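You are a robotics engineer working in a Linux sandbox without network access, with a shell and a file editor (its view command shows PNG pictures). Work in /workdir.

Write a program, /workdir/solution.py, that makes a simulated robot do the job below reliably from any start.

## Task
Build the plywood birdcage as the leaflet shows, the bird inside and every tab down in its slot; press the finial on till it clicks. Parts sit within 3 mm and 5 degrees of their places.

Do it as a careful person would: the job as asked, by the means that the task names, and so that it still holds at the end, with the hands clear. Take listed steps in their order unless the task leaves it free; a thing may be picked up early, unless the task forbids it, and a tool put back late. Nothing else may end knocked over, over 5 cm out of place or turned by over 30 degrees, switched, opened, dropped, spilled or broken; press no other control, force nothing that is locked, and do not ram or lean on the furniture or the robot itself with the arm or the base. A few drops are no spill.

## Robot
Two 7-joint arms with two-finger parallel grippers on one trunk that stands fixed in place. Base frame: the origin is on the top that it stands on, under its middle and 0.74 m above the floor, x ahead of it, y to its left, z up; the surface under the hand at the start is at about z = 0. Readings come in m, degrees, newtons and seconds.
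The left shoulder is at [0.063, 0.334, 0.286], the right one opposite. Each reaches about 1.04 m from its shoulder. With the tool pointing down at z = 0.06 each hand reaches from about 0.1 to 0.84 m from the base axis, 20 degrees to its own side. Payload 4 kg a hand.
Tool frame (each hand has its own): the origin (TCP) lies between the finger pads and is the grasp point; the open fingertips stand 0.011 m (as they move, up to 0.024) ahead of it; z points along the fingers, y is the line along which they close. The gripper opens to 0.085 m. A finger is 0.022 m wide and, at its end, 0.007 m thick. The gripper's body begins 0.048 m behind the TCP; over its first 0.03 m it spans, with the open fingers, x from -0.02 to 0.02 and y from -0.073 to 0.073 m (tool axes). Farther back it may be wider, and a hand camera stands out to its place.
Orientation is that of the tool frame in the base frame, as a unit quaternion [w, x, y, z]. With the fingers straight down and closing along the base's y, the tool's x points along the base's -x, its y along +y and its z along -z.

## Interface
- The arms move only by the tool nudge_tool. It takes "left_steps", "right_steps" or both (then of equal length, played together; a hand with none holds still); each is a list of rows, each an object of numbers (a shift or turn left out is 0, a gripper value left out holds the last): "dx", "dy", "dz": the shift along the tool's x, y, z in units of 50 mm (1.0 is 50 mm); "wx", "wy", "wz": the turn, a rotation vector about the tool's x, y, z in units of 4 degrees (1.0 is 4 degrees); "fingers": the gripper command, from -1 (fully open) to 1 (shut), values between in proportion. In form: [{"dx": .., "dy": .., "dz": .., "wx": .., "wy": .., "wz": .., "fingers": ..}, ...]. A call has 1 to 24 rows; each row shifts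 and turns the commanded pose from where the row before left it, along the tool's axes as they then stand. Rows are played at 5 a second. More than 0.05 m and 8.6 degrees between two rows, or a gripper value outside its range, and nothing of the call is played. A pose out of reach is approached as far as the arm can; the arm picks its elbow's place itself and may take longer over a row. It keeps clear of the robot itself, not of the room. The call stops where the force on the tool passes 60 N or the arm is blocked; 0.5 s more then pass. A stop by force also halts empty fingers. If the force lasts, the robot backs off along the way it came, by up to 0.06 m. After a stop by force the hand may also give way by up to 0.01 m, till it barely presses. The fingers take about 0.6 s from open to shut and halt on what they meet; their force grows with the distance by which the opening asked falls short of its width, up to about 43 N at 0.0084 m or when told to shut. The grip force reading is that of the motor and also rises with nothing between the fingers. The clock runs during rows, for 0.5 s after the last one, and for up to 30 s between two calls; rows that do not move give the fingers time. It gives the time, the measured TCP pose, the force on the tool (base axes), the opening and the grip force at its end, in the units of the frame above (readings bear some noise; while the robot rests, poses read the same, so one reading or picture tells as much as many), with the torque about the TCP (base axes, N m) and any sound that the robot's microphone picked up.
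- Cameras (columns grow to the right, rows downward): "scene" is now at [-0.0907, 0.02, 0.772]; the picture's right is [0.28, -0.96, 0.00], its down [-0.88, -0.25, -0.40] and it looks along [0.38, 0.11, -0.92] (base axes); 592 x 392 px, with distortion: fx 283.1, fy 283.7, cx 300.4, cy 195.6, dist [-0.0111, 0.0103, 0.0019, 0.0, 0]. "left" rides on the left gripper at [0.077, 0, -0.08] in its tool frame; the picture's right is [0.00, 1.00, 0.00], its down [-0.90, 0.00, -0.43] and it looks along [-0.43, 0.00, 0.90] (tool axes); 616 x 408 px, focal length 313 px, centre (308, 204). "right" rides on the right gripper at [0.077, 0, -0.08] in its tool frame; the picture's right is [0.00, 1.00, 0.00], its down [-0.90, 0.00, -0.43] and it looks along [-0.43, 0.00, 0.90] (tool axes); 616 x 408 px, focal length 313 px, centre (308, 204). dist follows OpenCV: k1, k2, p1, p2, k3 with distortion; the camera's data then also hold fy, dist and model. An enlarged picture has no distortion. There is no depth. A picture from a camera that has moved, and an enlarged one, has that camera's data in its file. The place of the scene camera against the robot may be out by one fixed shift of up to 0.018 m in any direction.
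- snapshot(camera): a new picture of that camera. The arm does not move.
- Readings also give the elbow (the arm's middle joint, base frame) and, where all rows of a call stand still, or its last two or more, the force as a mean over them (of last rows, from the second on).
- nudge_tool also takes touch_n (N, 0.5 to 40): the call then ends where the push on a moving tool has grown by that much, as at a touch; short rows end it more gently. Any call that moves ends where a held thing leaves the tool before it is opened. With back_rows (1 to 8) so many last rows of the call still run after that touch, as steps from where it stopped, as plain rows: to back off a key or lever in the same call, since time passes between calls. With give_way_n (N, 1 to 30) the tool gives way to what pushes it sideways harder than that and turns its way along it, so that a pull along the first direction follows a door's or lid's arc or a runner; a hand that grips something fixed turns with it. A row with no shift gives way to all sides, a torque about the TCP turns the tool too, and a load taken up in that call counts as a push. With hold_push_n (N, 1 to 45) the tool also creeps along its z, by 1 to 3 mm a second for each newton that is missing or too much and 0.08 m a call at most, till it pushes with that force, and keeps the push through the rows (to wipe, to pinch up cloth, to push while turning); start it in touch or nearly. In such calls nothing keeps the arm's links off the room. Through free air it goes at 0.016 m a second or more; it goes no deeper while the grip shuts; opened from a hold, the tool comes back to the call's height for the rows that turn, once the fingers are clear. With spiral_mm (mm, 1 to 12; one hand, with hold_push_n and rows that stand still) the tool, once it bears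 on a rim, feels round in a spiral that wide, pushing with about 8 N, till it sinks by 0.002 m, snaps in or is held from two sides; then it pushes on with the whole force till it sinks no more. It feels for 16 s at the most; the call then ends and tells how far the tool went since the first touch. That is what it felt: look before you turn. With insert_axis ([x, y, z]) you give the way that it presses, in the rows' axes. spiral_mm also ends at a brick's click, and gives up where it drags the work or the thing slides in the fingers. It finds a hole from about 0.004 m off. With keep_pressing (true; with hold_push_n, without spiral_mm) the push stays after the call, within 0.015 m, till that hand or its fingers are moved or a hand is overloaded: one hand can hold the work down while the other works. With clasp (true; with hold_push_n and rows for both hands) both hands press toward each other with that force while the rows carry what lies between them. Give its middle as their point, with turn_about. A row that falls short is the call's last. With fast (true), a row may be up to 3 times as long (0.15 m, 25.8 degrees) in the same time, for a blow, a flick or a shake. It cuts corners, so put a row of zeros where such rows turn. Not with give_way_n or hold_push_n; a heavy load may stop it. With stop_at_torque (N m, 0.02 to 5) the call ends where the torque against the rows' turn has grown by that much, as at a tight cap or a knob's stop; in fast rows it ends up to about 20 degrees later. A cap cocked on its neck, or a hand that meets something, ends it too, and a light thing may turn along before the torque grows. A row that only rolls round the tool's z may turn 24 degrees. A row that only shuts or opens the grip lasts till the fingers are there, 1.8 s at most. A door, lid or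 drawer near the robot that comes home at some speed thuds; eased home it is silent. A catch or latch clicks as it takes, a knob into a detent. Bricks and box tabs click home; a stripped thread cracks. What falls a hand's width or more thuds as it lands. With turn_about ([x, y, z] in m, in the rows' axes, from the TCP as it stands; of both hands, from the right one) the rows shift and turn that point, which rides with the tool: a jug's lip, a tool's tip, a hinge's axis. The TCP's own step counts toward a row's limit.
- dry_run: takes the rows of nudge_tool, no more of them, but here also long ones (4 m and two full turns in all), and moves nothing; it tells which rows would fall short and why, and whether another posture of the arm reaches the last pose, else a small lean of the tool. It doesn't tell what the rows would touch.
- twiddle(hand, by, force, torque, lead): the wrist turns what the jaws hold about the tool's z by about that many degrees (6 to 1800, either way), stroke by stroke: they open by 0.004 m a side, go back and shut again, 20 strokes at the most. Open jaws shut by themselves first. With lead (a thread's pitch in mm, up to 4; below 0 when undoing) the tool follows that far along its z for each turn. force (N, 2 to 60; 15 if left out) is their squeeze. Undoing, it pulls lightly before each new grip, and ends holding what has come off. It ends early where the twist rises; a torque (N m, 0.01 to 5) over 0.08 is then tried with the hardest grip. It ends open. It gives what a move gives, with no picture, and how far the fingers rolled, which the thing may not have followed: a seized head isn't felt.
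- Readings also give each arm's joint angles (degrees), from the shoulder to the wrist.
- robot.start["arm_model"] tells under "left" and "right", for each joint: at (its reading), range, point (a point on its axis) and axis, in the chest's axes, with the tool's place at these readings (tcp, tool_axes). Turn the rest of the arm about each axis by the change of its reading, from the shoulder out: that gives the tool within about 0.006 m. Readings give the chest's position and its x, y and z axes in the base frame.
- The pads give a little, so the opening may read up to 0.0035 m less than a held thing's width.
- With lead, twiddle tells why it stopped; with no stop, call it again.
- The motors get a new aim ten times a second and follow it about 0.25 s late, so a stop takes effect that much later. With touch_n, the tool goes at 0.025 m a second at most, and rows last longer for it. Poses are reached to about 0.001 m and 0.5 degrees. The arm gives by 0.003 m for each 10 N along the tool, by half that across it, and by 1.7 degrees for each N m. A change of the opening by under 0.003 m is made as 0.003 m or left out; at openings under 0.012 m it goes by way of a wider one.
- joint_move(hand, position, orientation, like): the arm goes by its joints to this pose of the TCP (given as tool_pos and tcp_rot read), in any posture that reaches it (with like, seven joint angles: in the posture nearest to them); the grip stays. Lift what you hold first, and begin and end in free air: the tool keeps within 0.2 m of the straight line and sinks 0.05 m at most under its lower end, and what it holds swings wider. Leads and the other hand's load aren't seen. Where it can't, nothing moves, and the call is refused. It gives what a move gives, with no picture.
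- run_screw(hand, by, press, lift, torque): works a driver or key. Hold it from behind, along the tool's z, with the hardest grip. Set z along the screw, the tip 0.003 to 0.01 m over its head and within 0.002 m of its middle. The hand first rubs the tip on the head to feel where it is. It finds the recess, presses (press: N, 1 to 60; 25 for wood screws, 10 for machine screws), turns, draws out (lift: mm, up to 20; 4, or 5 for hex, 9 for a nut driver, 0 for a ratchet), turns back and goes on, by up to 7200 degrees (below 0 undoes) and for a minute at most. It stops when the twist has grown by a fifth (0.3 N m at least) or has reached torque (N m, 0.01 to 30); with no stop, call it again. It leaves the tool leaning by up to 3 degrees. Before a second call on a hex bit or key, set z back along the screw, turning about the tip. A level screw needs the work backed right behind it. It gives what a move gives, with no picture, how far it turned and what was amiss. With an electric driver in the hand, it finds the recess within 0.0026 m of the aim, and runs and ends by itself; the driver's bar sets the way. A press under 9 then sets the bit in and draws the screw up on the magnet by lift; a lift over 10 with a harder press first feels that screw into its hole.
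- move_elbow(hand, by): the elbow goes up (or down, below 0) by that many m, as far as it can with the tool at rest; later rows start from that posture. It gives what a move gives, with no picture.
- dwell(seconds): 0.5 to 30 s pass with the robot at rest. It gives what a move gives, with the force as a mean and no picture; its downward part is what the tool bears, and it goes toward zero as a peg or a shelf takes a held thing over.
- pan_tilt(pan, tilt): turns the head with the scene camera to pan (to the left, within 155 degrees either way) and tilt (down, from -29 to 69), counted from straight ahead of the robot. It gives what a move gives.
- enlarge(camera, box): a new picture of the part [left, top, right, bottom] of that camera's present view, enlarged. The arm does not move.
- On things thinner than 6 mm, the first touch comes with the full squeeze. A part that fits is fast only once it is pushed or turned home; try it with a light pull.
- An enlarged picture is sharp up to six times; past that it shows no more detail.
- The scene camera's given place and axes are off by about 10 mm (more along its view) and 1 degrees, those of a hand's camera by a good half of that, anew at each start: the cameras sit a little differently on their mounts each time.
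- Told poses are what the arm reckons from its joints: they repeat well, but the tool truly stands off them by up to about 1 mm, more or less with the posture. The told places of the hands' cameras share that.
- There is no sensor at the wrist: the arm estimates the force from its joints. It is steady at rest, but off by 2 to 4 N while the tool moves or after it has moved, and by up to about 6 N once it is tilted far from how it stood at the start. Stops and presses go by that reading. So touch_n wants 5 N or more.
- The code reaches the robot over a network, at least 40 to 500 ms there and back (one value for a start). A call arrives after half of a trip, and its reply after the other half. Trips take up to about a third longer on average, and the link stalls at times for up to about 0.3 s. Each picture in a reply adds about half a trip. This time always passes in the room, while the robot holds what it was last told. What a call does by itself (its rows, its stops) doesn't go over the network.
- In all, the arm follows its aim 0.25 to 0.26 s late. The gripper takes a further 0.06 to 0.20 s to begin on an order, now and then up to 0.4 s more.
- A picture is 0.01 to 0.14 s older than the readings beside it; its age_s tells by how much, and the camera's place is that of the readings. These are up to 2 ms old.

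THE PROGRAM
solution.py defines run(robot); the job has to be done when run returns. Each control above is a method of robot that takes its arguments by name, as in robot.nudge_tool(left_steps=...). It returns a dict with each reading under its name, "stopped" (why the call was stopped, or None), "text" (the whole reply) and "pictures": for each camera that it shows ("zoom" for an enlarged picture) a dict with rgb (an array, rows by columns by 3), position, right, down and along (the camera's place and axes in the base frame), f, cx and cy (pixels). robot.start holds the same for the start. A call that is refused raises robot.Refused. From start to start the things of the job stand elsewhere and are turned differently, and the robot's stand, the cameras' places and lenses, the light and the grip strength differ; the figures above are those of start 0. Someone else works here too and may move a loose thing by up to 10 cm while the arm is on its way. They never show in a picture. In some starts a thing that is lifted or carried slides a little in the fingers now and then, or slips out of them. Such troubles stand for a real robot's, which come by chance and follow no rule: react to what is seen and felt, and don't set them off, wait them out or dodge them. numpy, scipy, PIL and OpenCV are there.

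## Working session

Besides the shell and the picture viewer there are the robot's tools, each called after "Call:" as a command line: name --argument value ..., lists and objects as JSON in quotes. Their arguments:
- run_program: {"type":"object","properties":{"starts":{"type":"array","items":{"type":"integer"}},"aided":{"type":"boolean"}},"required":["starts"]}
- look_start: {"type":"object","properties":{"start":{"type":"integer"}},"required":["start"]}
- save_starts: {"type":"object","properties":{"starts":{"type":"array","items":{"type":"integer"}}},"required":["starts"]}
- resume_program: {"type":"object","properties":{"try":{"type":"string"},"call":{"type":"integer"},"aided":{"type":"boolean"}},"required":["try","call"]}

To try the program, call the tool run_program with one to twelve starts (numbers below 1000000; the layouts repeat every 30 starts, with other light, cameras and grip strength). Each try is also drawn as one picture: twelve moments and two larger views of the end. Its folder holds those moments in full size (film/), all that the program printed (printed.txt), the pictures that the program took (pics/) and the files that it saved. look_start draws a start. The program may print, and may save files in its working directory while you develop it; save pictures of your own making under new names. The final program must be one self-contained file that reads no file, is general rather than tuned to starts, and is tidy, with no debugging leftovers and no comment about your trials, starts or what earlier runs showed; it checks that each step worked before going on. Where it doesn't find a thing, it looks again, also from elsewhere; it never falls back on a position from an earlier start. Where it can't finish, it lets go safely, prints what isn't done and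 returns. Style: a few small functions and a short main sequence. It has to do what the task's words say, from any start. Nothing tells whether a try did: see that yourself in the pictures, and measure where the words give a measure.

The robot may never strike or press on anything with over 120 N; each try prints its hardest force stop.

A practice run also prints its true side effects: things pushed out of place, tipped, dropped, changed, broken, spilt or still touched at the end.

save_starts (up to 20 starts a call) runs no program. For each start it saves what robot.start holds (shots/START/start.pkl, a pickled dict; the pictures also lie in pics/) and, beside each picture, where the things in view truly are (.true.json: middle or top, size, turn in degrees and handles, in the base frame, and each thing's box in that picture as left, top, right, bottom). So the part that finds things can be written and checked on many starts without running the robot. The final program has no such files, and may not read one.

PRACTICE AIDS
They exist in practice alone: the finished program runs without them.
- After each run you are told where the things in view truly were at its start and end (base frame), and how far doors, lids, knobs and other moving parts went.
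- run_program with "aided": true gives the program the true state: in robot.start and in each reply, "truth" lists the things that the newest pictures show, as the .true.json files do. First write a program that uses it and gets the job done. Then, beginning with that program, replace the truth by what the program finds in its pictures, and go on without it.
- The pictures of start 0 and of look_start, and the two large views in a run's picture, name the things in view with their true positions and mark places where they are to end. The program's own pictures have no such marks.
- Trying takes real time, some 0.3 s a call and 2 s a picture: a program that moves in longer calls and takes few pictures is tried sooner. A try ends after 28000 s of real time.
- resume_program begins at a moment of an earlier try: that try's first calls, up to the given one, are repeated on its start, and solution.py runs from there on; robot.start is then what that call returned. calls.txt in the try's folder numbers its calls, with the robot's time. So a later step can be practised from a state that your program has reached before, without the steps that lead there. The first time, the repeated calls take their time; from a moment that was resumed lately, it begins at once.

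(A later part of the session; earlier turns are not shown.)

Call:
run_program --starts '[1,3,7,10,12,15,19,22,11,21,23,29]' --aided true

```text
start 1: the program ran to its end; ended at 1238 s after 491 calls; force stops 0; side effects: none; picture: runs/048_start1/film.png
truly, at the start (base frame, m): cage plinth middle [0.395, 0.028, 0.009], turned 3.0 degrees; cage door middle [0.234, 0.26, 0.06], turned -98.0 degrees; cage side middle [0.294, 0.252, 0.06], turned -98.0 degrees; cage side middle [0.353, 0.244, 0.06], turned -98.0 degrees; cage side middle [0.413, 0.237, 0.06], turned -98.0 degrees; yellow bird middle [0.322, -0.198, 0.04], turned -103.0 degrees; roof frame middle [0.229, -0.203, 0.025], turned -103.0 degrees; slotted arch middle [0.37, -0.236, 0.035], turned -103.0 degrees; spiked arch middle [0.428, -0.249, 0.04], turned -103.0 degrees; yellow finial middle [0.244, -0.086, 0.008], turned 122.0 degrees; parts board middle [0.309, -0.222, 0.011], turned -103.0 degrees; birdcage leaflet middle [0.592, 0.041, 0.133], turned -89.0 degrees; slotted stand middle [0.324, 0.248, 0.009], turned -98.0 degrees; dark arm middle [0.338, -0.368, 0.008], turned 0.0 degrees; masking tape middle [0.623, -0.328, 0.013], turned -90.0 degrees; pale arm middle [0.338, -0.433, 0.008], turned 0.0 degrees
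truly, at the end (base frame, m): cage plinth middle [0.395, 0.03, 0.009], turned 3.0 degrees; cage door middle [0.353, 0.027, 0.06], turned -87.0 degrees; cage side middle [0.397, -0.012, 0.06], turned -177.0 degrees; cage side middle [0.393, 0.071, 0.06], turned 3.0 degrees; cage side middle [0.437, 0.032, 0.06], turned 93.0 degrees; yellow bird middle [0.395, 0.031, 0.044], turned -87.0 degrees; roof frame middle [0.395, 0.029, 0.111], turned 93.0 degrees; slotted arch middle [0.395, 0.029, 0.135], turned -87.0 degrees; spiked arch middle [0.395, 0.029, 0.14], turned -177.0 degrees; yellow finial middle [0.244, -0.086, 0.008], turned 122.0 degrees; winder foot middle [0.318, -0.673, 0.01], turned -90.0 degrees; button tin middle [0.333, 0.6, 0.008], turned -110.0 degrees; ribbon reel middle [0.218, 0.6, 0.008], turned -75.0 degrees; cross foot middle [0.318, -0.498, 0.01], turned 0.0 degrees; pink mailer right inner wall middle [0.244, 0.726, 0.002], turned to 0.0 degrees (shut 90.0, open 0.0); tall peg middle [0.443, -0.853, 0.057], turned -90.0 degrees
truly, parts that move: pink mailer right inner wall turns from 90 (shut) to 0 (open) degrees: 0 at the start, 0 to 0 on the way, 0 at the end
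Setback: a part slipped out of the left hand.
Setback: a part slipped out of the left hand.
Setback: a part slipped out of the left hand.
Setback: a part slipped out of the left hand.
Setback: drill.
Setback: drill.
ALL DONE False []

start 3: the program ran to its end; ended at 1270 s after 477 calls; force stops 0; side effects: none; picture: runs/048_start3/film.png
truly, at the start (base frame, m): cage plinth middle [0.268, 0.013, 0.009], turned 155.0 degrees; cage door middle [0.159, 0.269, 0.06], turned -109.0 degrees; cage side middle [0.215, 0.25, 0.06], turned -109.0 degrees; cage side middle [0.272, 0.231, 0.06], turned -109.0 degrees; cage side middle [0.329, 0.211, 0.06], turned -109.0 degrees; yellow bird middle [0.237, -0.172, 0.04], turned -86.0 degrees; roof frame middle [0.149, -0.204, 0.025], turned -86.0 degrees; slotted arch middle [0.294, -0.194, 0.035], turned -86.0 degrees; spiked arch middle [0.354, -0.19, 0.04], turned -86.0 degrees; yellow finial middle [0.461, -0.059, 0.008], turned -44.0 degrees; birdcage leaflet middle [0.595, -0.029, 0.133], turned -90.0 degrees; parts board middle [0.231, -0.198, 0.011], turned -86.0 degrees; dark arm middle [0.338, -0.368, 0.008], turned 0.0 degrees; slotted stand middle [0.244, 0.24, 0.009], turned -109.0 degrees; masking tape middle [0.623, -0.328, 0.013], turned -90.0 degrees; pale arm middle [0.338, -0.433, 0.008], turned 0.0 degrees
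truly, at the end (base frame, m): cage plinth middle [0.269, 0.013, 0.009], turned 155.0 degrees; cage door middle [0.231, 0.03, 0.06], turned 65.0 degrees; cage side middle [0.252, -0.026, 0.06], turned -25.0 degrees; cage side middle [0.287, 0.05, 0.06], turned -25.0 degrees; cage side middle [0.307, -0.005, 0.06], turned -115.0 degrees; yellow bird middle [0.27, 0.013, 0.044], turned -115.0 degrees; roof frame middle [0.27, 0.012, 0.111], turned -115.0 degrees; slotted arch middle [0.27, 0.011, 0.135], turned -115.0 degrees; spiked arch middle [0.27, 0.011, 0.14], turned -25.0 degrees; yellow finial middle [0.461, -0.059, 0.008], turned -44.0 degrees; winder foot middle [0.318, -0.673, 0.01], turned -90.0 degrees; button tin middle [0.333, 0.6, 0.008], turned -110.0 degrees; ribbon reel middle [0.218, 0.6, 0.008], turned -75.0 degrees; cross foot middle [0.318, -0.498, 0.01], turned 0.0 degrees; pink mailer right inner wall middle [0.244, 0.726, 0.002], turned to 0.0 degrees (shut 90.0, open 0.0); skein winder leaflet middle [0.597, -0.673, 0.133], turned -90.0 degrees
truly, parts that move: pink mailer right outer wall turns from 90 (shut) to 0 (open) degrees: -0 at the start, -0 to -0 on the way, -0 at the end; pink mailer right inner wall turns from 90 (shut) to 0 (open) degrees: 0 at the start, 0 to 0 on the way, 0 at the end; pink mailer right lid wing turns from 90 (shut) to 0 (open) degrees: 0 at the start, 0 to 0 on the way, 0 at the end; pink mailer right back ear turns from 90 (shut) to 0 (open) degrees: 0 at the start, 0 to 0 on the way, 0 at the end; pink mailer right wall top turns from 90 (shut) to 0 (open) degrees: -0 at the start, -0 to -0 on the way, -0 at the end; pink mailer right front ear turns from 90 (shut) to 0 (open) degrees: -0 at the start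, -0 to -0 on the way, -0 at the end; pink mailer back wall turns from 90 (shut) to 0 (open) degrees: -0 at the start, -0 to -0 on the way, -0 at the end
Setback: drill.
Setback: drill.
Setback: drill.
ALL DONE False []

start 7: the program ran to its end; ended at 919 s after 401 calls; force stops 0; side effects: none; picture: runs/048_start7/film.png
truly, at the start (base frame, m): cage plinth middle [0.369, 0.125, 0.009], turned 70.0 degrees; cage door middle [0.215, 0.277, 0.06], turned -85.0 degrees; cage side middle [0.275, 0.281, 0.06], turned -85.0 degrees; cage side middle [0.335, 0.286, 0.06], turned -85.0 degrees; cage side middle [0.395, 0.291, 0.06], turned -85.0 degrees; yellow bird middle [0.338, -0.113, 0.04], turned -111.0 degrees; roof frame middle [0.244, -0.105, 0.025], turned -111.0 degrees; slotted arch middle [0.38, -0.156, 0.035], turned -111.0 degrees; spiked arch middle [0.436, -0.177, 0.04], turned -111.0 degrees; yellow finial middle [0.221, 0.055, 0.008], turned 162.0 degrees; slotted stand middle [0.305, 0.284, 0.009], turned -85.0 degrees; parts board middle [0.321, -0.134, 0.011], turned -111.0 degrees; birdcage leaflet middle [0.627, 0.096, 0.133], turned -92.0 degrees; dark arm middle [0.388, -0.318, 0.008], turned 0.0 degrees; masking tape middle [0.673, -0.278, 0.013], turned -90.0 degrees; pale arm middle [0.388, -0.383, 0.008], turned 0.0 degrees
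truly, at the end (base frame, m): cage plinth middle [0.369, 0.125, 0.009], turned 71.0 degrees; cage door middle [0.329, 0.138, 0.06], turned -109.0 degrees; cage side middle [0.355, 0.085, 0.06], turned -19.0 degrees; cage side middle [0.383, 0.164, 0.06], turned -19.0 degrees; cage side middle [0.409, 0.111, 0.06], turned -109.0 degrees; yellow bird middle [0.37, 0.126, 0.044], turned -109.0 degrees; roof frame middle [0.369, 0.125, 0.111], turned -109.0 degrees; slotted arch middle [0.369, 0.125, 0.135], turned -109.0 degrees; spiked arch middle [0.369, 0.125, 0.14], turned 161.0 degrees; yellow finial middle [0.221, 0.055, 0.008], turned 162.0 degrees; winder foot middle [0.368, -0.623, 0.01], turned -90.0 degrees; ribbon reel middle [0.268, 0.65, 0.008], turned -75.0 degrees; button tin middle [0.383, 0.65, 0.008], turned -110.0 degrees; cross foot middle [0.368, -0.448, 0.01], turned 0.0 degrees; peg board middle [0.381, -0.858, 0.013], turned -90.0 degrees; skein winder leaflet middle [0.647, -0.623, 0.133], turned -90.0 degrees
truly, parts that move: pink mailer right front ear turns from 90 (shut) to 0 (open) degrees: -0 at the start, -0 to -0 on the way, -0 at the end; pink mailer right lid wing turns from 90 (shut) to 0 (open) degrees: 0 at the start, 0 to 0 on the way, 0 at the end
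Setback: drill.
Setback: drill.
Setback: the spiked arch was missed.
ALL DONE False []

start 10: the program ran to its end; ended at 1140 s after 495 calls; force stops 0; side effects: none; picture: runs/048_start10/film.png
truly, at the start (base frame, m): cage plinth middle [0.213, 0.035, 0.009], turned 90.0 degrees; cage door middle [0.258, 0.238, 0.06], turned -109.0 degrees; cage side middle [0.315, 0.219, 0.06], turned -109.0 degrees; cage side middle [0.371, 0.2, 0.06], turned -109.0 degrees; cage side middle [0.428, 0.18, 0.06], turned -109.0 degrees; yellow bird middle [0.253, -0.17, 0.04], turned -80.0 degrees; roof frame middle [0.169, -0.211, 0.025], turned -80.0 degrees; slotted arch middle [0.311, -0.186, 0.035], turned -80.0 degrees; spiked arch middle [0.37, -0.175, 0.04], turned -80.0 degrees; yellow finial middle [0.424, 0.027, 0.008], turned 25.0 degrees; birdcage leaflet middle [0.591, 0.042, 0.133], turned -89.0 degrees; slotted stand middle [0.343, 0.209, 0.009], turned -109.0 degrees; parts board middle [0.25, -0.196, 0.011], turned -80.0 degrees; dark arm middle [0.338, -0.368, 0.008], turned 0.0 degrees; masking tape middle [0.623, -0.328, 0.013], turned -90.0 degrees; pale arm middle [0.338, -0.433, 0.008], turned 0.0 degrees
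truly, at the end (base frame, m): cage plinth middle [0.213, 0.034, 0.009], turned 90.0 degrees; cage door middle [0.171, 0.034, 0.06], turned -90.0 degrees; cage side middle [0.213, -0.008, 0.06], turned 0.0 degrees; cage side middle [0.214, 0.076, 0.06], turned 180.0 degrees; cage side middle [0.256, 0.034, 0.06], turned -90.0 degrees; yellow bird middle [0.213, 0.035, 0.044], turned -90.0 degrees; roof frame middle [0.214, 0.034, 0.111], turned 0.0 degrees; slotted arch middle [0.214, 0.034, 0.135], turned -90.0 degrees; spiked arch middle [0.214, 0.034, 0.14], turned 0.0 degrees; yellow finial middle [0.424, 0.027, 0.008], turned 25.0 degrees; winder foot middle [0.318, -0.673, 0.01], turned -90.0 degrees; button tin middle [0.333, 0.6, 0.008], turned -110.0 degrees; ribbon reel middle [0.218, 0.6, 0.008], turned -75.0 degrees; cross foot middle [0.318, -0.498, 0.01], turned 0.0 degrees; pink mailer right inner wall middle [0.244, 0.726, 0.002], turned to 0.0 degrees (shut 90.0, open 0.0); pink mailer right back ear middle [0.32, 0.793, 0.002], turned to 0.0 degrees (shut 90.0, open 0.0)
truly, parts that move: pink mailer right inner wall turns from 90 (shut) to 0 (open) degrees: 0 at the start, 0 to 0 on the way, 0 at the end; pink mailer right outer wall turns from 90 (shut) to 0 (open) degrees: -0 at the start, -0 to -0 on the way, -0 at the end; pink mailer right lid wing turns from 90 (shut) to 0 (open) degrees: 0 at the start, 0 to 0 on the way, 0 at the end; pink mailer right back ear turns from 90 (shut) to 0 (open) degrees: 0 at the start, 0 to 0 on the way, 0 at the end
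Setback: drill.
Setback: drill.
Setback: drill.
ALL DONE False []

start 12: the program ran to its end; ended at 1429 s after 267 calls; force stops 0; side effects: none; picture: runs/048_start12/film.png
truly, at the start (base frame, m): cage plinth middle [0.214, 0.048, 0.009], turned 133.0 degrees; cage door middle [0.253, 0.282, 0.06], turned -113.0 degrees; cage side middle [0.308, 0.259, 0.06], turned -113.0 degrees; cage side middle [0.364, 0.235, 0.06], turned -113.0 degrees; cage side middle [0.419, 0.212, 0.06], turned -113.0 degrees; yellow bird middle [0.38, -0.144, 0.04], turned -94.0 degrees; roof frame middle [0.289, -0.164, 0.025], turned -94.0 degrees; slotted arch middle [0.433, -0.173, 0.035], turned -94.0 degrees; spiked arch middle [0.493, -0.177, 0.04], turned -94.0 degrees; yellow finial middle [0.373, -0.277, 0.008], turned 29.0 degrees; parts board middle [0.371, -0.169, 0.011], turned -94.0 degrees; birdcage leaflet middle [0.641, 0.021, 0.133], turned -88.0 degrees; dark arm middle [0.388, -0.368, 0.008], turned 0.0 degrees; slotted stand middle [0.336, 0.247, 0.009], turned -113.0 degrees; masking tape middle [0.673, -0.328, 0.013], turned -90.0 degrees; pale arm middle [0.388, -0.433, 0.008], turned 0.0 degrees
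truly, at the end (base frame, m): cage plinth middle [0.214, 0.048, 0.009], turned 133.0 degrees; cage door middle [0.253, 0.282, 0.06], turned -113.0 degrees; cage side middle [0.308, 0.259, 0.06], turned -113.0 degrees; cage side middle [0.364, 0.235, 0.06], turned -113.0 degrees; cage side middle [0.419, 0.212, 0.06], turned -113.0 degrees; yellow bird middle [0.307, 0.157, 0.013], turned -36.0 degrees; roof frame middle [0.289, -0.164, 0.025], turned -94.0 degrees; slotted arch middle [0.433, -0.173, 0.035], turned -94.0 degrees; spiked arch middle [0.493, -0.177, 0.04], turned -94.0 degrees; yellow finial middle [0.373, -0.277, 0.008], turned 29.0 degrees; ribbon reel middle [0.268, 0.6, 0.008], turned -75.0 degrees; winder foot middle [0.368, -0.673, 0.01], turned -90.0 degrees; button tin middle [0.383, 0.6, 0.008], turned -110.0 degrees; pink mailer right inner wall middle [0.294, 0.726, 0.002], turned to 0.0 degrees (shut 90.0, open 0.0); cross foot middle [0.368, -0.498, 0.01], turned 0.0 degrees; pink mailer right back ear middle [0.371, 0.793, 0.002], turned to 0.0 degrees (shut 90.0, open 0.0)
truly, parts that move: pink mailer right inner wall turns from 90 (shut) to 0 (open) degrees: 0 at the start, 0 to 0 on the way, 0 at the end; pink mailer right front ear turns from 90 (shut) to 0 (open) degrees: -0 at the start, -0 to -0 on the way, -0 at the end; pink mailer right lid wing turns from 90 (shut) to 0 (open) degrees: 0 at the start, 0 to 0 on the way, 0 at the end; pink mailer right back ear turns from 90 (shut) to 0 (open) degrees: 0 at the start, 0 to 0 on the way, 0 at the end
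Setback: drill.
Setback: a part slipped out of the right hand.
Setback: the fingers did not get down to the bird.
Setback: the fingers did not get down to the bird.
Setback: no hand can take the bird.
OVER TIME ['bird', 'door', 'side', 'side', 'side'] [('door', 'carry', 0.3), ('side', 'carry', 0.95), ('side', 'sight_seat', 0)]

start 15: the program ran to its end; ended at 1422 s after 555 calls; force stops 0; side effects: none; picture: runs/048_start15/film.png
truly, at the start (base frame, m): cage plinth middle [0.427, 0.049, 0.009], turned -134.0 degrees; cage door middle [0.23, 0.23, 0.06], turned -77.0 degrees; cage side middle [0.288, 0.243, 0.06], turned -77.0 degrees; cage side middle [0.347, 0.256, 0.06], turned -77.0 degrees; cage side middle [0.405, 0.269, 0.06], turned -77.0 degrees; yellow bird middle [0.332, -0.103, 0.04], turned -95.0 degrees; roof frame middle [0.24, -0.121, 0.025], turned -95.0 degrees; slotted arch middle [0.384, -0.134, 0.035], turned -95.0 degrees; spiked arch middle [0.444, -0.14, 0.04], turned -95.0 degrees; yellow finial middle [0.313, 0.096, 0.008], turned -25.0 degrees; birdcage leaflet middle [0.625, 0.01, 0.133], turned -89.0 degrees; slotted stand middle [0.317, 0.249, 0.009], turned -77.0 degrees; parts board middle [0.322, -0.128, 0.011], turned -95.0 degrees; dark arm middle [0.388, -0.368, 0.008], turned 0.0 degrees; masking tape middle [0.673, -0.328, 0.013], turned -90.0 degrees; pale arm middle [0.388, -0.433, 0.008], turned 0.0 degrees
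truly, at the end (base frame, m): cage plinth middle [0.429, 0.048, 0.009], turned -134.0 degrees; cage door middle [0.288, 0.244, 0.06], turned 102.0 degrees; cage side middle [0.23, 0.23, 0.06], turned 102.0 degrees; cage side middle [0.347, 0.256, 0.06], turned 102.0 degrees; cage side middle [0.406, 0.269, 0.06], turned -78.0 degrees; yellow bird middle [0.43, 0.048, 0.044], turned -143.0 degrees; roof frame middle [0.24, -0.121, 0.025], turned -95.0 degrees; slotted arch middle [0.384, -0.134, 0.035], turned -95.0 degrees; spiked arch middle [0.444, -0.14, 0.04], turned -95.0 degrees; yellow finial middle [0.309, 0.081, 0.008], turned -114.0 degrees; birdcage leaflet middle [0.627, 0.01, 0.133], turned -89.0 degrees; parts board middle [0.322, -0.128, 0.011], turned -95.0 degrees; winder foot middle [0.368, -0.673, 0.01], turned -90.0 degrees; slotted stand middle [0.318, 0.25, 0.009], turned -77.0 degrees; cross foot middle [0.368, -0.498, 0.01], turned 0.0 degrees; red peg middle [0.433, -0.853, 0.031], turned -90.0 degrees
truly, parts that move: pink mailer right inner wall turns from 90 (shut) to 0 (open) degrees: 0 at the start, 0 to 0 on the way, 0 at the end; pink mailer right front ear turns from 90 (shut) to 0 (open) degrees: -0 at the start, -0 to -0 on the way, -0 at the end; pink mailer right lid wing turns from 90 (shut) to 0 (open) degrees: 0 at the start, 0 to 0 on the way, 0 at the end; pink mailer right outer wall turns from 90 (shut) to 0 (open) degrees: -0 at the start, -0 to -0 on the way, -0 at the end
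Setback: drill.
Setback: drill.
Setback: drill.
Setback: drill.
Setback: the side is not in its place.
OVER TIME ['bird', 'door', 'side', 'side', 'side'] []

start 19: the program ran to its end; ended at 1022 s after 438 calls; force stops 0; side effects: none; picture: runs/048_start19/film.png
truly, at the start (base frame, m): cage plinth middle [0.231, 0.068, 0.009], turned -162.0 degrees; cage door middle [0.214, 0.256, 0.06], turned -64.0 degrees; cage side middle [0.268, 0.282, 0.06], turned -64.0 degrees; cage side middle [0.322, 0.308, 0.06], turned -64.0 degrees; cage side middle [0.377, 0.334, 0.06], turned -64.0 degrees; yellow bird middle [0.319, -0.094, 0.04], turned -91.0 degrees; roof frame middle [0.228, -0.118, 0.025], turned -91.0 degrees; slotted arch middle [0.373, -0.12, 0.035], turned -91.0 degrees; spiked arch middle [0.433, -0.121, 0.04], turned -91.0 degrees; yellow finial middle [0.345, -0.233, 0.008], turned -55.0 degrees; parts board middle [0.311, -0.12, 0.011], turned -91.0 degrees; birdcage leaflet middle [0.597, 0.067, 0.133], turned -90.0 degrees; slotted stand middle [0.295, 0.295, 0.009], turned -64.0 degrees; dark arm middle [0.338, -0.318, 0.008], turned 0.0 degrees; tape dispenser middle [0.628, 0.58, 0.036], turned -76.0 degrees; masking tape middle [0.623, -0.278, 0.013], turned -90.0 degrees
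truly, at the end (base frame, m): cage plinth middle [0.231, 0.068, 0.009], turned -162.0 degrees; cage door middle [0.191, 0.055, 0.06], turned 108.0 degrees; cage side middle [0.244, 0.028, 0.06], turned 18.0 degrees; cage side middle [0.219, 0.108, 0.06], turned 18.0 degrees; cage side middle [0.271, 0.081, 0.06], turned -72.0 degrees; yellow bird middle [0.231, 0.07, 0.044], turned -72.0 degrees; roof frame middle [0.231, 0.068, 0.111], turned 108.0 degrees; slotted arch middle [0.232, 0.068, 0.135], turned -72.0 degrees; spiked arch middle [0.232, 0.068, 0.14], turned -162.0 degrees; yellow finial middle [0.232, 0.068, 0.176], turned 31.0 degrees; winder foot middle [0.318, -0.623, 0.01], turned -90.0 degrees; button tin middle [0.333, 0.65, 0.008], turned -110.0 degrees; ribbon reel middle [0.218, 0.65, 0.008], turned -75.0 degrees; tall peg middle [0.443, -0.803, 0.057], turned -90.0 degrees; red peg middle [0.383, -0.803, 0.031], turned -90.0 degrees; skein winder leaflet middle [0.597, -0.623, 0.133], turned -90.0 degrees
truly, parts that move: pink mailer right inner wall turns from 90 (shut) to 0 (open) degrees: 0 at the start, 0 to 0 on the way, 0 at the end; pink mailer right lid wing turns from 90 (shut) to 0 (open) degrees: 0 at the start, 0 to 0 on the way, 0 at the end; pink mailer right front ear turns from 90 (shut) to 0 (open) degrees: -0 at the start, -0 to -0 on the way, -0 at the end
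Setback: drill.
Setback: drill.
ALL DONE True [('finial', 'carry', 0.8)]

start 22: the program ran to its end; ended at 832 s after 371 calls; force stops 0; side effects: none; picture: runs/048_start22/film.png
truly, at the start (base frame, m): cage plinth middle [0.218, 0.045, 0.009], turned 108.0 degrees; cage door middle [0.275, 0.212, 0.06], turned -76.0 degrees; cage side middle [0.333, 0.227, 0.06], turned -76.0 degrees; cage side middle [0.391, 0.242, 0.06], turned -76.0 degrees; cage side middle [0.449, 0.257, 0.06], turned -76.0 degrees; yellow bird middle [0.329, -0.147, 0.04], turned -76.0 degrees; roof frame middle [0.248, -0.194, 0.025], turned -76.0 degrees; slotted arch middle [0.389, -0.159, 0.035], turned -76.0 degrees; spiked arch middle [0.447, -0.145, 0.04], turned -76.0 degrees; yellow finial middle [0.502, 0.043, 0.008], turned 59.0 degrees; birdcage leaflet middle [0.63, 0.005, 0.133], turned -90.0 degrees; slotted stand middle [0.362, 0.235, 0.009], turned -76.0 degrees; parts board middle [0.328, -0.174, 0.011], turned -76.0 degrees; dark arm middle [0.388, -0.318, 0.008], turned 0.0 degrees; masking tape middle [0.673, -0.278, 0.013], turned -90.0 degrees; pale arm middle [0.388, -0.383, 0.008], turned 0.0 degrees
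truly, at the end (base frame, m): cage plinth middle [0.218, 0.044, 0.009], turned 108.0 degrees; cage door middle [0.178, 0.031, 0.06], turned -72.0 degrees; cage side middle [0.231, 0.004, 0.06], turned 18.0 degrees; cage side middle [0.206, 0.084, 0.06], turned 18.0 degrees; cage side middle [0.258, 0.056, 0.06], turned -72.0 degrees; yellow bird middle [0.218, 0.045, 0.044], turned -73.0 degrees; roof frame middle [0.219, 0.044, 0.111], turned -73.0 degrees; slotted arch middle [0.219, 0.044, 0.135], turned -73.0 degrees; spiked arch middle [0.218, 0.044, 0.14], turned -163.0 degrees; yellow finial middle [0.218, 0.044, 0.176], turned -102.0 degrees; winder foot middle [0.368, -0.623, 0.01], turned -90.0 degrees; ribbon reel middle [0.268, 0.65, 0.008], turned -75.0 degrees; button tin middle [0.383, 0.65, 0.008], turned -110.0 degrees; red peg middle [0.433, -0.803, 0.031], turned -90.0 degrees; pink mailer right inner wall middle [0.294, 0.776, 0.002], turned to 0.0 degrees (shut 90.0, open 0.0); tall peg middle [0.493, -0.803, 0.057], turned -90.0 degrees
truly, parts that move: pink mailer right inner wall turns from 90 (shut) to 0 (open) degrees: 0 at the start, 0 to 0 on the way, 0 at the end; pink mailer right lid wing turns from 90 (shut) to 0 (open) degrees: 0 at the start, 0 to 0 on the way, 0 at the end
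Setback: drill.
Setback: drill.
ALL DONE True [('finial', 'carry', 0.95)]

start 11: the program ran to its end; ended at 1016 s after 384 calls; force stops 0; side effects: none; picture: runs/048_start11/film.png
truly, at the start (base frame, m): cage plinth middle [0.327, 0.02, 0.009], turned 155.0 degrees; cage door middle [0.237, 0.18, 0.06], turned -90.0 degrees; cage side middle [0.297, 0.18, 0.06], turned -90.0 degrees; cage side middle [0.357, 0.179, 0.06], turned -90.0 degrees; cage side middle [0.417, 0.179, 0.06], turned -90.0 degrees; yellow bird middle [0.297, -0.134, 0.04], turned -94.0 degrees; roof frame middle [0.206, -0.154, 0.025], turned -94.0 degrees; slotted arch middle [0.35, -0.163, 0.035], turned -94.0 degrees; spiked arch middle [0.41, -0.167, 0.04], turned -94.0 degrees; yellow finial middle [0.381, -0.145, 0.023], turned 142.0 degrees; birdcage leaflet middle [0.576, -0.02, 0.133], turned -89.0 degrees; slotted stand middle [0.327, 0.18, 0.009], turned -90.0 degrees; parts board middle [0.288, -0.159, 0.011], turned -94.0 degrees; dark arm middle [0.338, -0.368, 0.008], turned 0.0 degrees; masking tape middle [0.623, -0.328, 0.013], turned -90.0 degrees; tape dispenser middle [0.628, 0.53, 0.036], turned -76.0 degrees
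truly, at the end (base frame, m): cage plinth middle [0.327, 0.019, 0.009], turned 155.0 degrees; cage door middle [0.289, 0.037, 0.06], turned -115.0 degrees; cage side middle [0.309, -0.019, 0.06], turned 155.0 degrees; cage side middle [0.345, 0.057, 0.06], turned 155.0 degrees; cage side middle [0.365, 0.001, 0.06], turned -115.0 degrees; yellow bird middle [0.328, 0.02, 0.044], turned -115.0 degrees; roof frame middle [0.206, -0.154, 0.025], turned -94.0 degrees; slotted arch middle [0.35, -0.163, 0.035], turned -94.0 degrees; spiked arch middle [0.41, -0.167, 0.04], turned -94.0 degrees; yellow finial middle [0.38, -0.147, 0.023], turned -129.0 degrees; winder foot middle [0.318, -0.673, 0.01], turned -90.0 degrees; button tin middle [0.333, 0.6, 0.008], turned -110.0 degrees; ribbon reel middle [0.218, 0.6, 0.008], turned -75.0 degrees; cross foot middle [0.318, -0.498, 0.01], turned 0.0 degrees; tall peg middle [0.443, -0.853, 0.057], turned -90.0 degrees; skein winder leaflet middle [0.597, -0.673, 0.133], turned -90.0 degrees
Setback: drill.
Setback: drill.
Setback: drill.
Setback: drill.
ALL DONE False []

start 21: the program ran to its end; ended at 1426 s after 369 calls; force stops 0; side effects: cage bird on the floor; picture: runs/048_start21/film.png
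truly, at the start (base frame, m): cage plinth middle [0.308, -0.003, 0.009], turned -95.0 degrees; cage door middle [0.144, 0.232, 0.06], turned -108.0 degrees; cage side middle [0.202, 0.214, 0.06], turned -108.0 degrees; cage side middle [0.259, 0.196, 0.06], turned -108.0 degrees; cage side middle [0.316, 0.177, 0.06], turned -108.0 degrees; yellow bird middle [0.336, -0.152, 0.04], turned -83.0 degrees; roof frame middle [0.249, -0.188, 0.025], turned -83.0 degrees; slotted arch middle [0.393, -0.171, 0.035], turned -83.0 degrees; spiked arch middle [0.453, -0.164, 0.04], turned -83.0 degrees; yellow finial middle [0.338, -0.295, 0.008], turned 165.0 degrees; masking tape middle [0.623, -0.328, 0.013], turned -90.0 degrees; parts board middle [0.331, -0.179, 0.011], turned -83.0 degrees; dark arm middle [0.338, -0.368, 0.008], turned 0.0 degrees; birdcage leaflet middle [0.597, 0.017, 0.133], turned -90.0 degrees; pale arm middle [0.338, -0.433, 0.008], turned 0.0 degrees; slotted stand middle [0.23, 0.205, 0.009], turned -108.0 degrees
truly, at the end (base frame, m): cage plinth middle [0.127, 0.208, 0.025], turned -129.0 degrees; cage door middle [0.111, 0.231, 0.036], turned 55.0 degrees; cage side middle [0.276, 0.071, 0.002], turned -169.0 degrees; cage side middle [0.258, 0.196, 0.06], turned -108.0 degrees; cage side middle [0.315, 0.177, 0.06], turned -108.0 degrees; yellow bird middle [-0.401, -0.195, -0.734], turned -2.0 degrees; roof frame middle [0.249, -0.188, 0.025], turned -83.0 degrees; slotted arch middle [0.393, -0.171, 0.035], turned -83.0 degrees; spiked arch middle [0.453, -0.164, 0.04], turned -83.0 degrees; yellow finial middle [0.338, -0.295, 0.008], turned 165.0 degrees; slotted stand middle [0.23, 0.205, 0.009], turned -108.0 degrees;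 winder foot middle [0.318, -0.673, 0.01], turned -90.0 degrees; cross foot middle [0.318, -0.498, 0.01], turned 0.0 degrees; tall peg middle [0.443, -0.853, 0.057], turned -90.0 degrees; skein winder leaflet middle [0.597, -0.673, 0.133], turned -90.0 degrees; pale arm middle [0.338, -0.433, 0.008], turned 0.0 degrees
truly, parts that move: pink mailer right outer wall turns from 90 (shut) to 0 (open) degrees: -0 at the start, -0 to -0 on the way, -0 at the end; pink mailer right front ear turns from 90 (shut) to 0 (open) degrees: -0 at the start, -0 to -0 on the way, -0 at the end; pink mailer back wall turns from 90 (shut) to 0 (open) degrees: -0 at the start, -0 to -0 on the way, -0 at the end; pink mailer right inner wall turns from 90 (shut) to 0 (open) degrees: 0 at the start, 0 to 0 on the way, 0 at the end; pink mailer right back ear turns from 90 (shut) to 0 (open) degrees: 0 at the start, 0 to 0 on the way, 0 at the end; pink mailer right wall top turns from 90 (shut) to 0 (open) degrees: -0 at the start, -0 to -0 on the way, -0 at the end
Setback: drill.
Setback: the side was not found.
Setback: the stand is not where it was.
Setback: the door has fallen over.
Setback: the left hand fell short.
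Setback: the left hand fell short.
Setback: the left hand fell short.
Setback: the left hand fell short.
OVER TIME ['door', 'bird', 'door', 'side', 'side'] []

start 23: the program ran to its end; ended at 1433 s after 536 calls; force stops 0; side effects: none; picture: runs/048_start23/film.png
truly, at the start (base frame, m): cage plinth middle [0.204, 0.121, 0.009], turned 16.0 degrees; cage door middle [0.252, 0.302, 0.06], turned -102.0 degrees; cage side middle [0.31, 0.289, 0.06], turned -102.0 degrees; cage side middle [0.369, 0.276, 0.06], turned -102.0 degrees; cage side middle [0.427, 0.263, 0.06], turned -102.0 degrees; yellow bird middle [0.253, -0.059, 0.04], turned -74.0 degrees; roof frame middle [0.173, -0.109, 0.025], turned -74.0 degrees; slotted arch middle [0.313, -0.069, 0.035], turned -74.0 degrees; spiked arch middle [0.37, -0.052, 0.04], turned -74.0 degrees; yellow finial middle [0.416, -0.221, 0.008], turned 168.0 degrees; birdcage leaflet middle [0.61, 0.012, 0.133], turned -87.0 degrees; slotted stand middle [0.339, 0.283, 0.009], turned -102.0 degrees; parts board middle [0.253, -0.086, 0.011], turned -74.0 degrees; button tin middle [0.383, 0.65, 0.008], turned -110.0 degrees; tape dispenser middle [0.678, 0.58, 0.036], turned -76.0 degrees; dark arm middle [0.388, -0.318, 0.008], turned 0.0 degrees
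truly, at the end (base frame, m): cage plinth middle [0.203, 0.122, 0.009], turned 16.0 degrees; cage door middle [0.163, 0.11, 0.06], turned -74.0 degrees; cage side middle [0.214, 0.081, 0.06], turned 16.0 degrees; cage side middle [0.192, 0.162, 0.06], turned 16.0 degrees; cage side middle [0.244, 0.133, 0.06], turned 106.0 degrees; yellow bird middle [0.203, 0.123, 0.044], turned -74.0 degrees; roof frame middle [0.204, 0.122, 0.111], turned -74.0 degrees; slotted arch middle [0.204, 0.122, 0.135], turned -74.0 degrees; spiked arch middle [0.193, 0.162, 0.145], turned 15.0 degrees; yellow finial middle [0.416, -0.221, 0.008], turned 168.0 degrees; slotted stand middle [0.338, 0.285, 0.009], turned -102.0 degrees; winder foot middle [0.368, -0.623, 0.01], turned -90.0 degrees; red peg middle [0.433, -0.803, 0.031], turned -90.0 degrees; tall peg middle [0.493, -0.803, 0.057], turned -90.0 degrees; cross foot middle [0.368, -0.448, 0.01], turned 0.0 degrees; tall peg middle [0.493, -0.858, 0.057], turned -90.0 degrees
truly, parts that move: pink mailer right inner wall turns from 90 (shut) to 0 (open) degrees: 0 at the start, 0 to 0 on the way, 0 at the end; pink mailer right wall top turns from 90 (shut) to 0 (open) degrees: -0 at the start, -0 to -0 on the way, -0 at the end; pink mailer right outer wall turns from 90 (shut) to 0 (open) degrees: -0 at the start, -0 to -0 on the way, -0 at the end; pink mailer right back ear turns from 90 (shut) to 0 (open) degrees: 0 at the start, 0 to 0 on the way, 0 at the end
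Setback: drill.
Setback: the fingers did not get down to the door.
Setback: the fingers did not get down to the door.
Setback: drill.
Setback: drill.
OVER TIME ['spiked arch'] []

start 29: the program ran to its end; ended at 1426 s after 518 calls; force stops 0; side effects: none; picture: runs/048_start29/film.png
truly, at the start (base frame, m): cage plinth middle [0.334, 0.015, 0.009], turned 169.0 degrees; cage door middle [0.2, 0.226, 0.06], turned -100.0 degrees; cage side middle [0.259, 0.215, 0.06], turned -100.0 degrees; cage side middle [0.318, 0.205, 0.06], turned -100.0 degrees; cage side middle [0.377, 0.194, 0.06], turned -100.0 degrees; yellow bird middle [0.344, -0.183, 0.04], turned -85.0 degrees; roof frame middle [0.256, -0.216, 0.025], turned -85.0 degrees; slotted arch middle [0.4, -0.205, 0.035], turned -85.0 degrees; spiked arch middle [0.46, -0.2, 0.04], turned -85.0 degrees; yellow finial middle [0.174, -0.07, 0.008], turned -65.0 degrees; slotted stand middle [0.288, 0.21, 0.009], turned -100.0 degrees; masking tape middle [0.623, -0.328, 0.013], turned -90.0 degrees; parts board middle [0.338, -0.21, 0.011], turned -85.0 degrees; birdcage leaflet middle [0.597, 0.017, 0.133], turned -90.0 degrees; dark arm middle [0.338, -0.368, 0.008], turned 0.0 degrees; pale arm middle [0.338, -0.433, 0.008], turned 0.0 degrees
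truly, at the end (base frame, m): cage plinth middle [0.368, 0.019, 0.009], turned 156.0 degrees; cage door middle [0.33, 0.036, 0.06], turned -114.0 degrees; cage side middle [0.351, -0.019, 0.06], turned -24.0 degrees; cage side middle [0.385, 0.058, 0.06], turned -24.0 degrees; cage side middle [0.407, 0.002, 0.06], turned -114.0 degrees; yellow bird middle [0.369, 0.02, 0.044], turned -114.0 degrees; roof frame middle [0.369, 0.019, 0.111], turned -114.0 degrees; slotted arch middle [0.369, 0.019, 0.135], turned -114.0 degrees; spiked arch middle [0.369, 0.019, 0.14], turned -24.0 degrees; yellow finial middle [0.41, -0.09, 0.014], turned 104.0 degrees; birdcage leaflet middle [0.597, 0.017, 0.133], turned -90.0 degrees; parts board middle [0.338, -0.21, 0.011], turned -85.0 degrees; button tin middle [0.333, 0.6, 0.008], turned -110.0 degrees; ribbon reel middle [0.218, 0.6, 0.008], turned -75.0 degrees; pink mailer right lid wing middle [0.399, 0.804, 0.002], turned to 0.0 degrees (shut 90.0, open 0.0); dark arm middle [0.338, -0.368, 0.008], turned 0.0 degrees
truly, parts that move: pink mailer right outer wall turns from 90 (shut) to 0 (open) degrees: -0 at the start, -0 to -0 on the way, -0 at the end; pink mailer right front ear turns from 90 (shut) to 0 (open) degrees: -0 at the start, -0 to -0 on the way, -0 at the end; pink mailer back wall turns from 90 (shut) to 0 (open) degrees: -0 at the start, -0 to -0 on the way, -0 at the end; pink mailer right lid wing turns from 90 (shut) to 0 (open) degrees: 0 at the start, 0 to 0 on the way, 0 at the end
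Setback: drill.
Setback: no hand can take the finial.
Setback: no hand can take the finial.
Setback: no hand can take the finial.
Setback: no hand can take the finial.
Setback: no hand can take the finial.
Setback: no hand can take the finial.
Setback: no hand can take the finial.
Setback: no hand can take the finial.
Setback: no hand can take the finial.
Setback: no hand can take the finial.
Setback: no hand can take the finial.
Setback: no hand can take the finial.
Setback: no hand can take the finial.
Setback: no hand can take the finial.
OVER TIME ['finial'] [('finial', 'carry', 0.35)]
```

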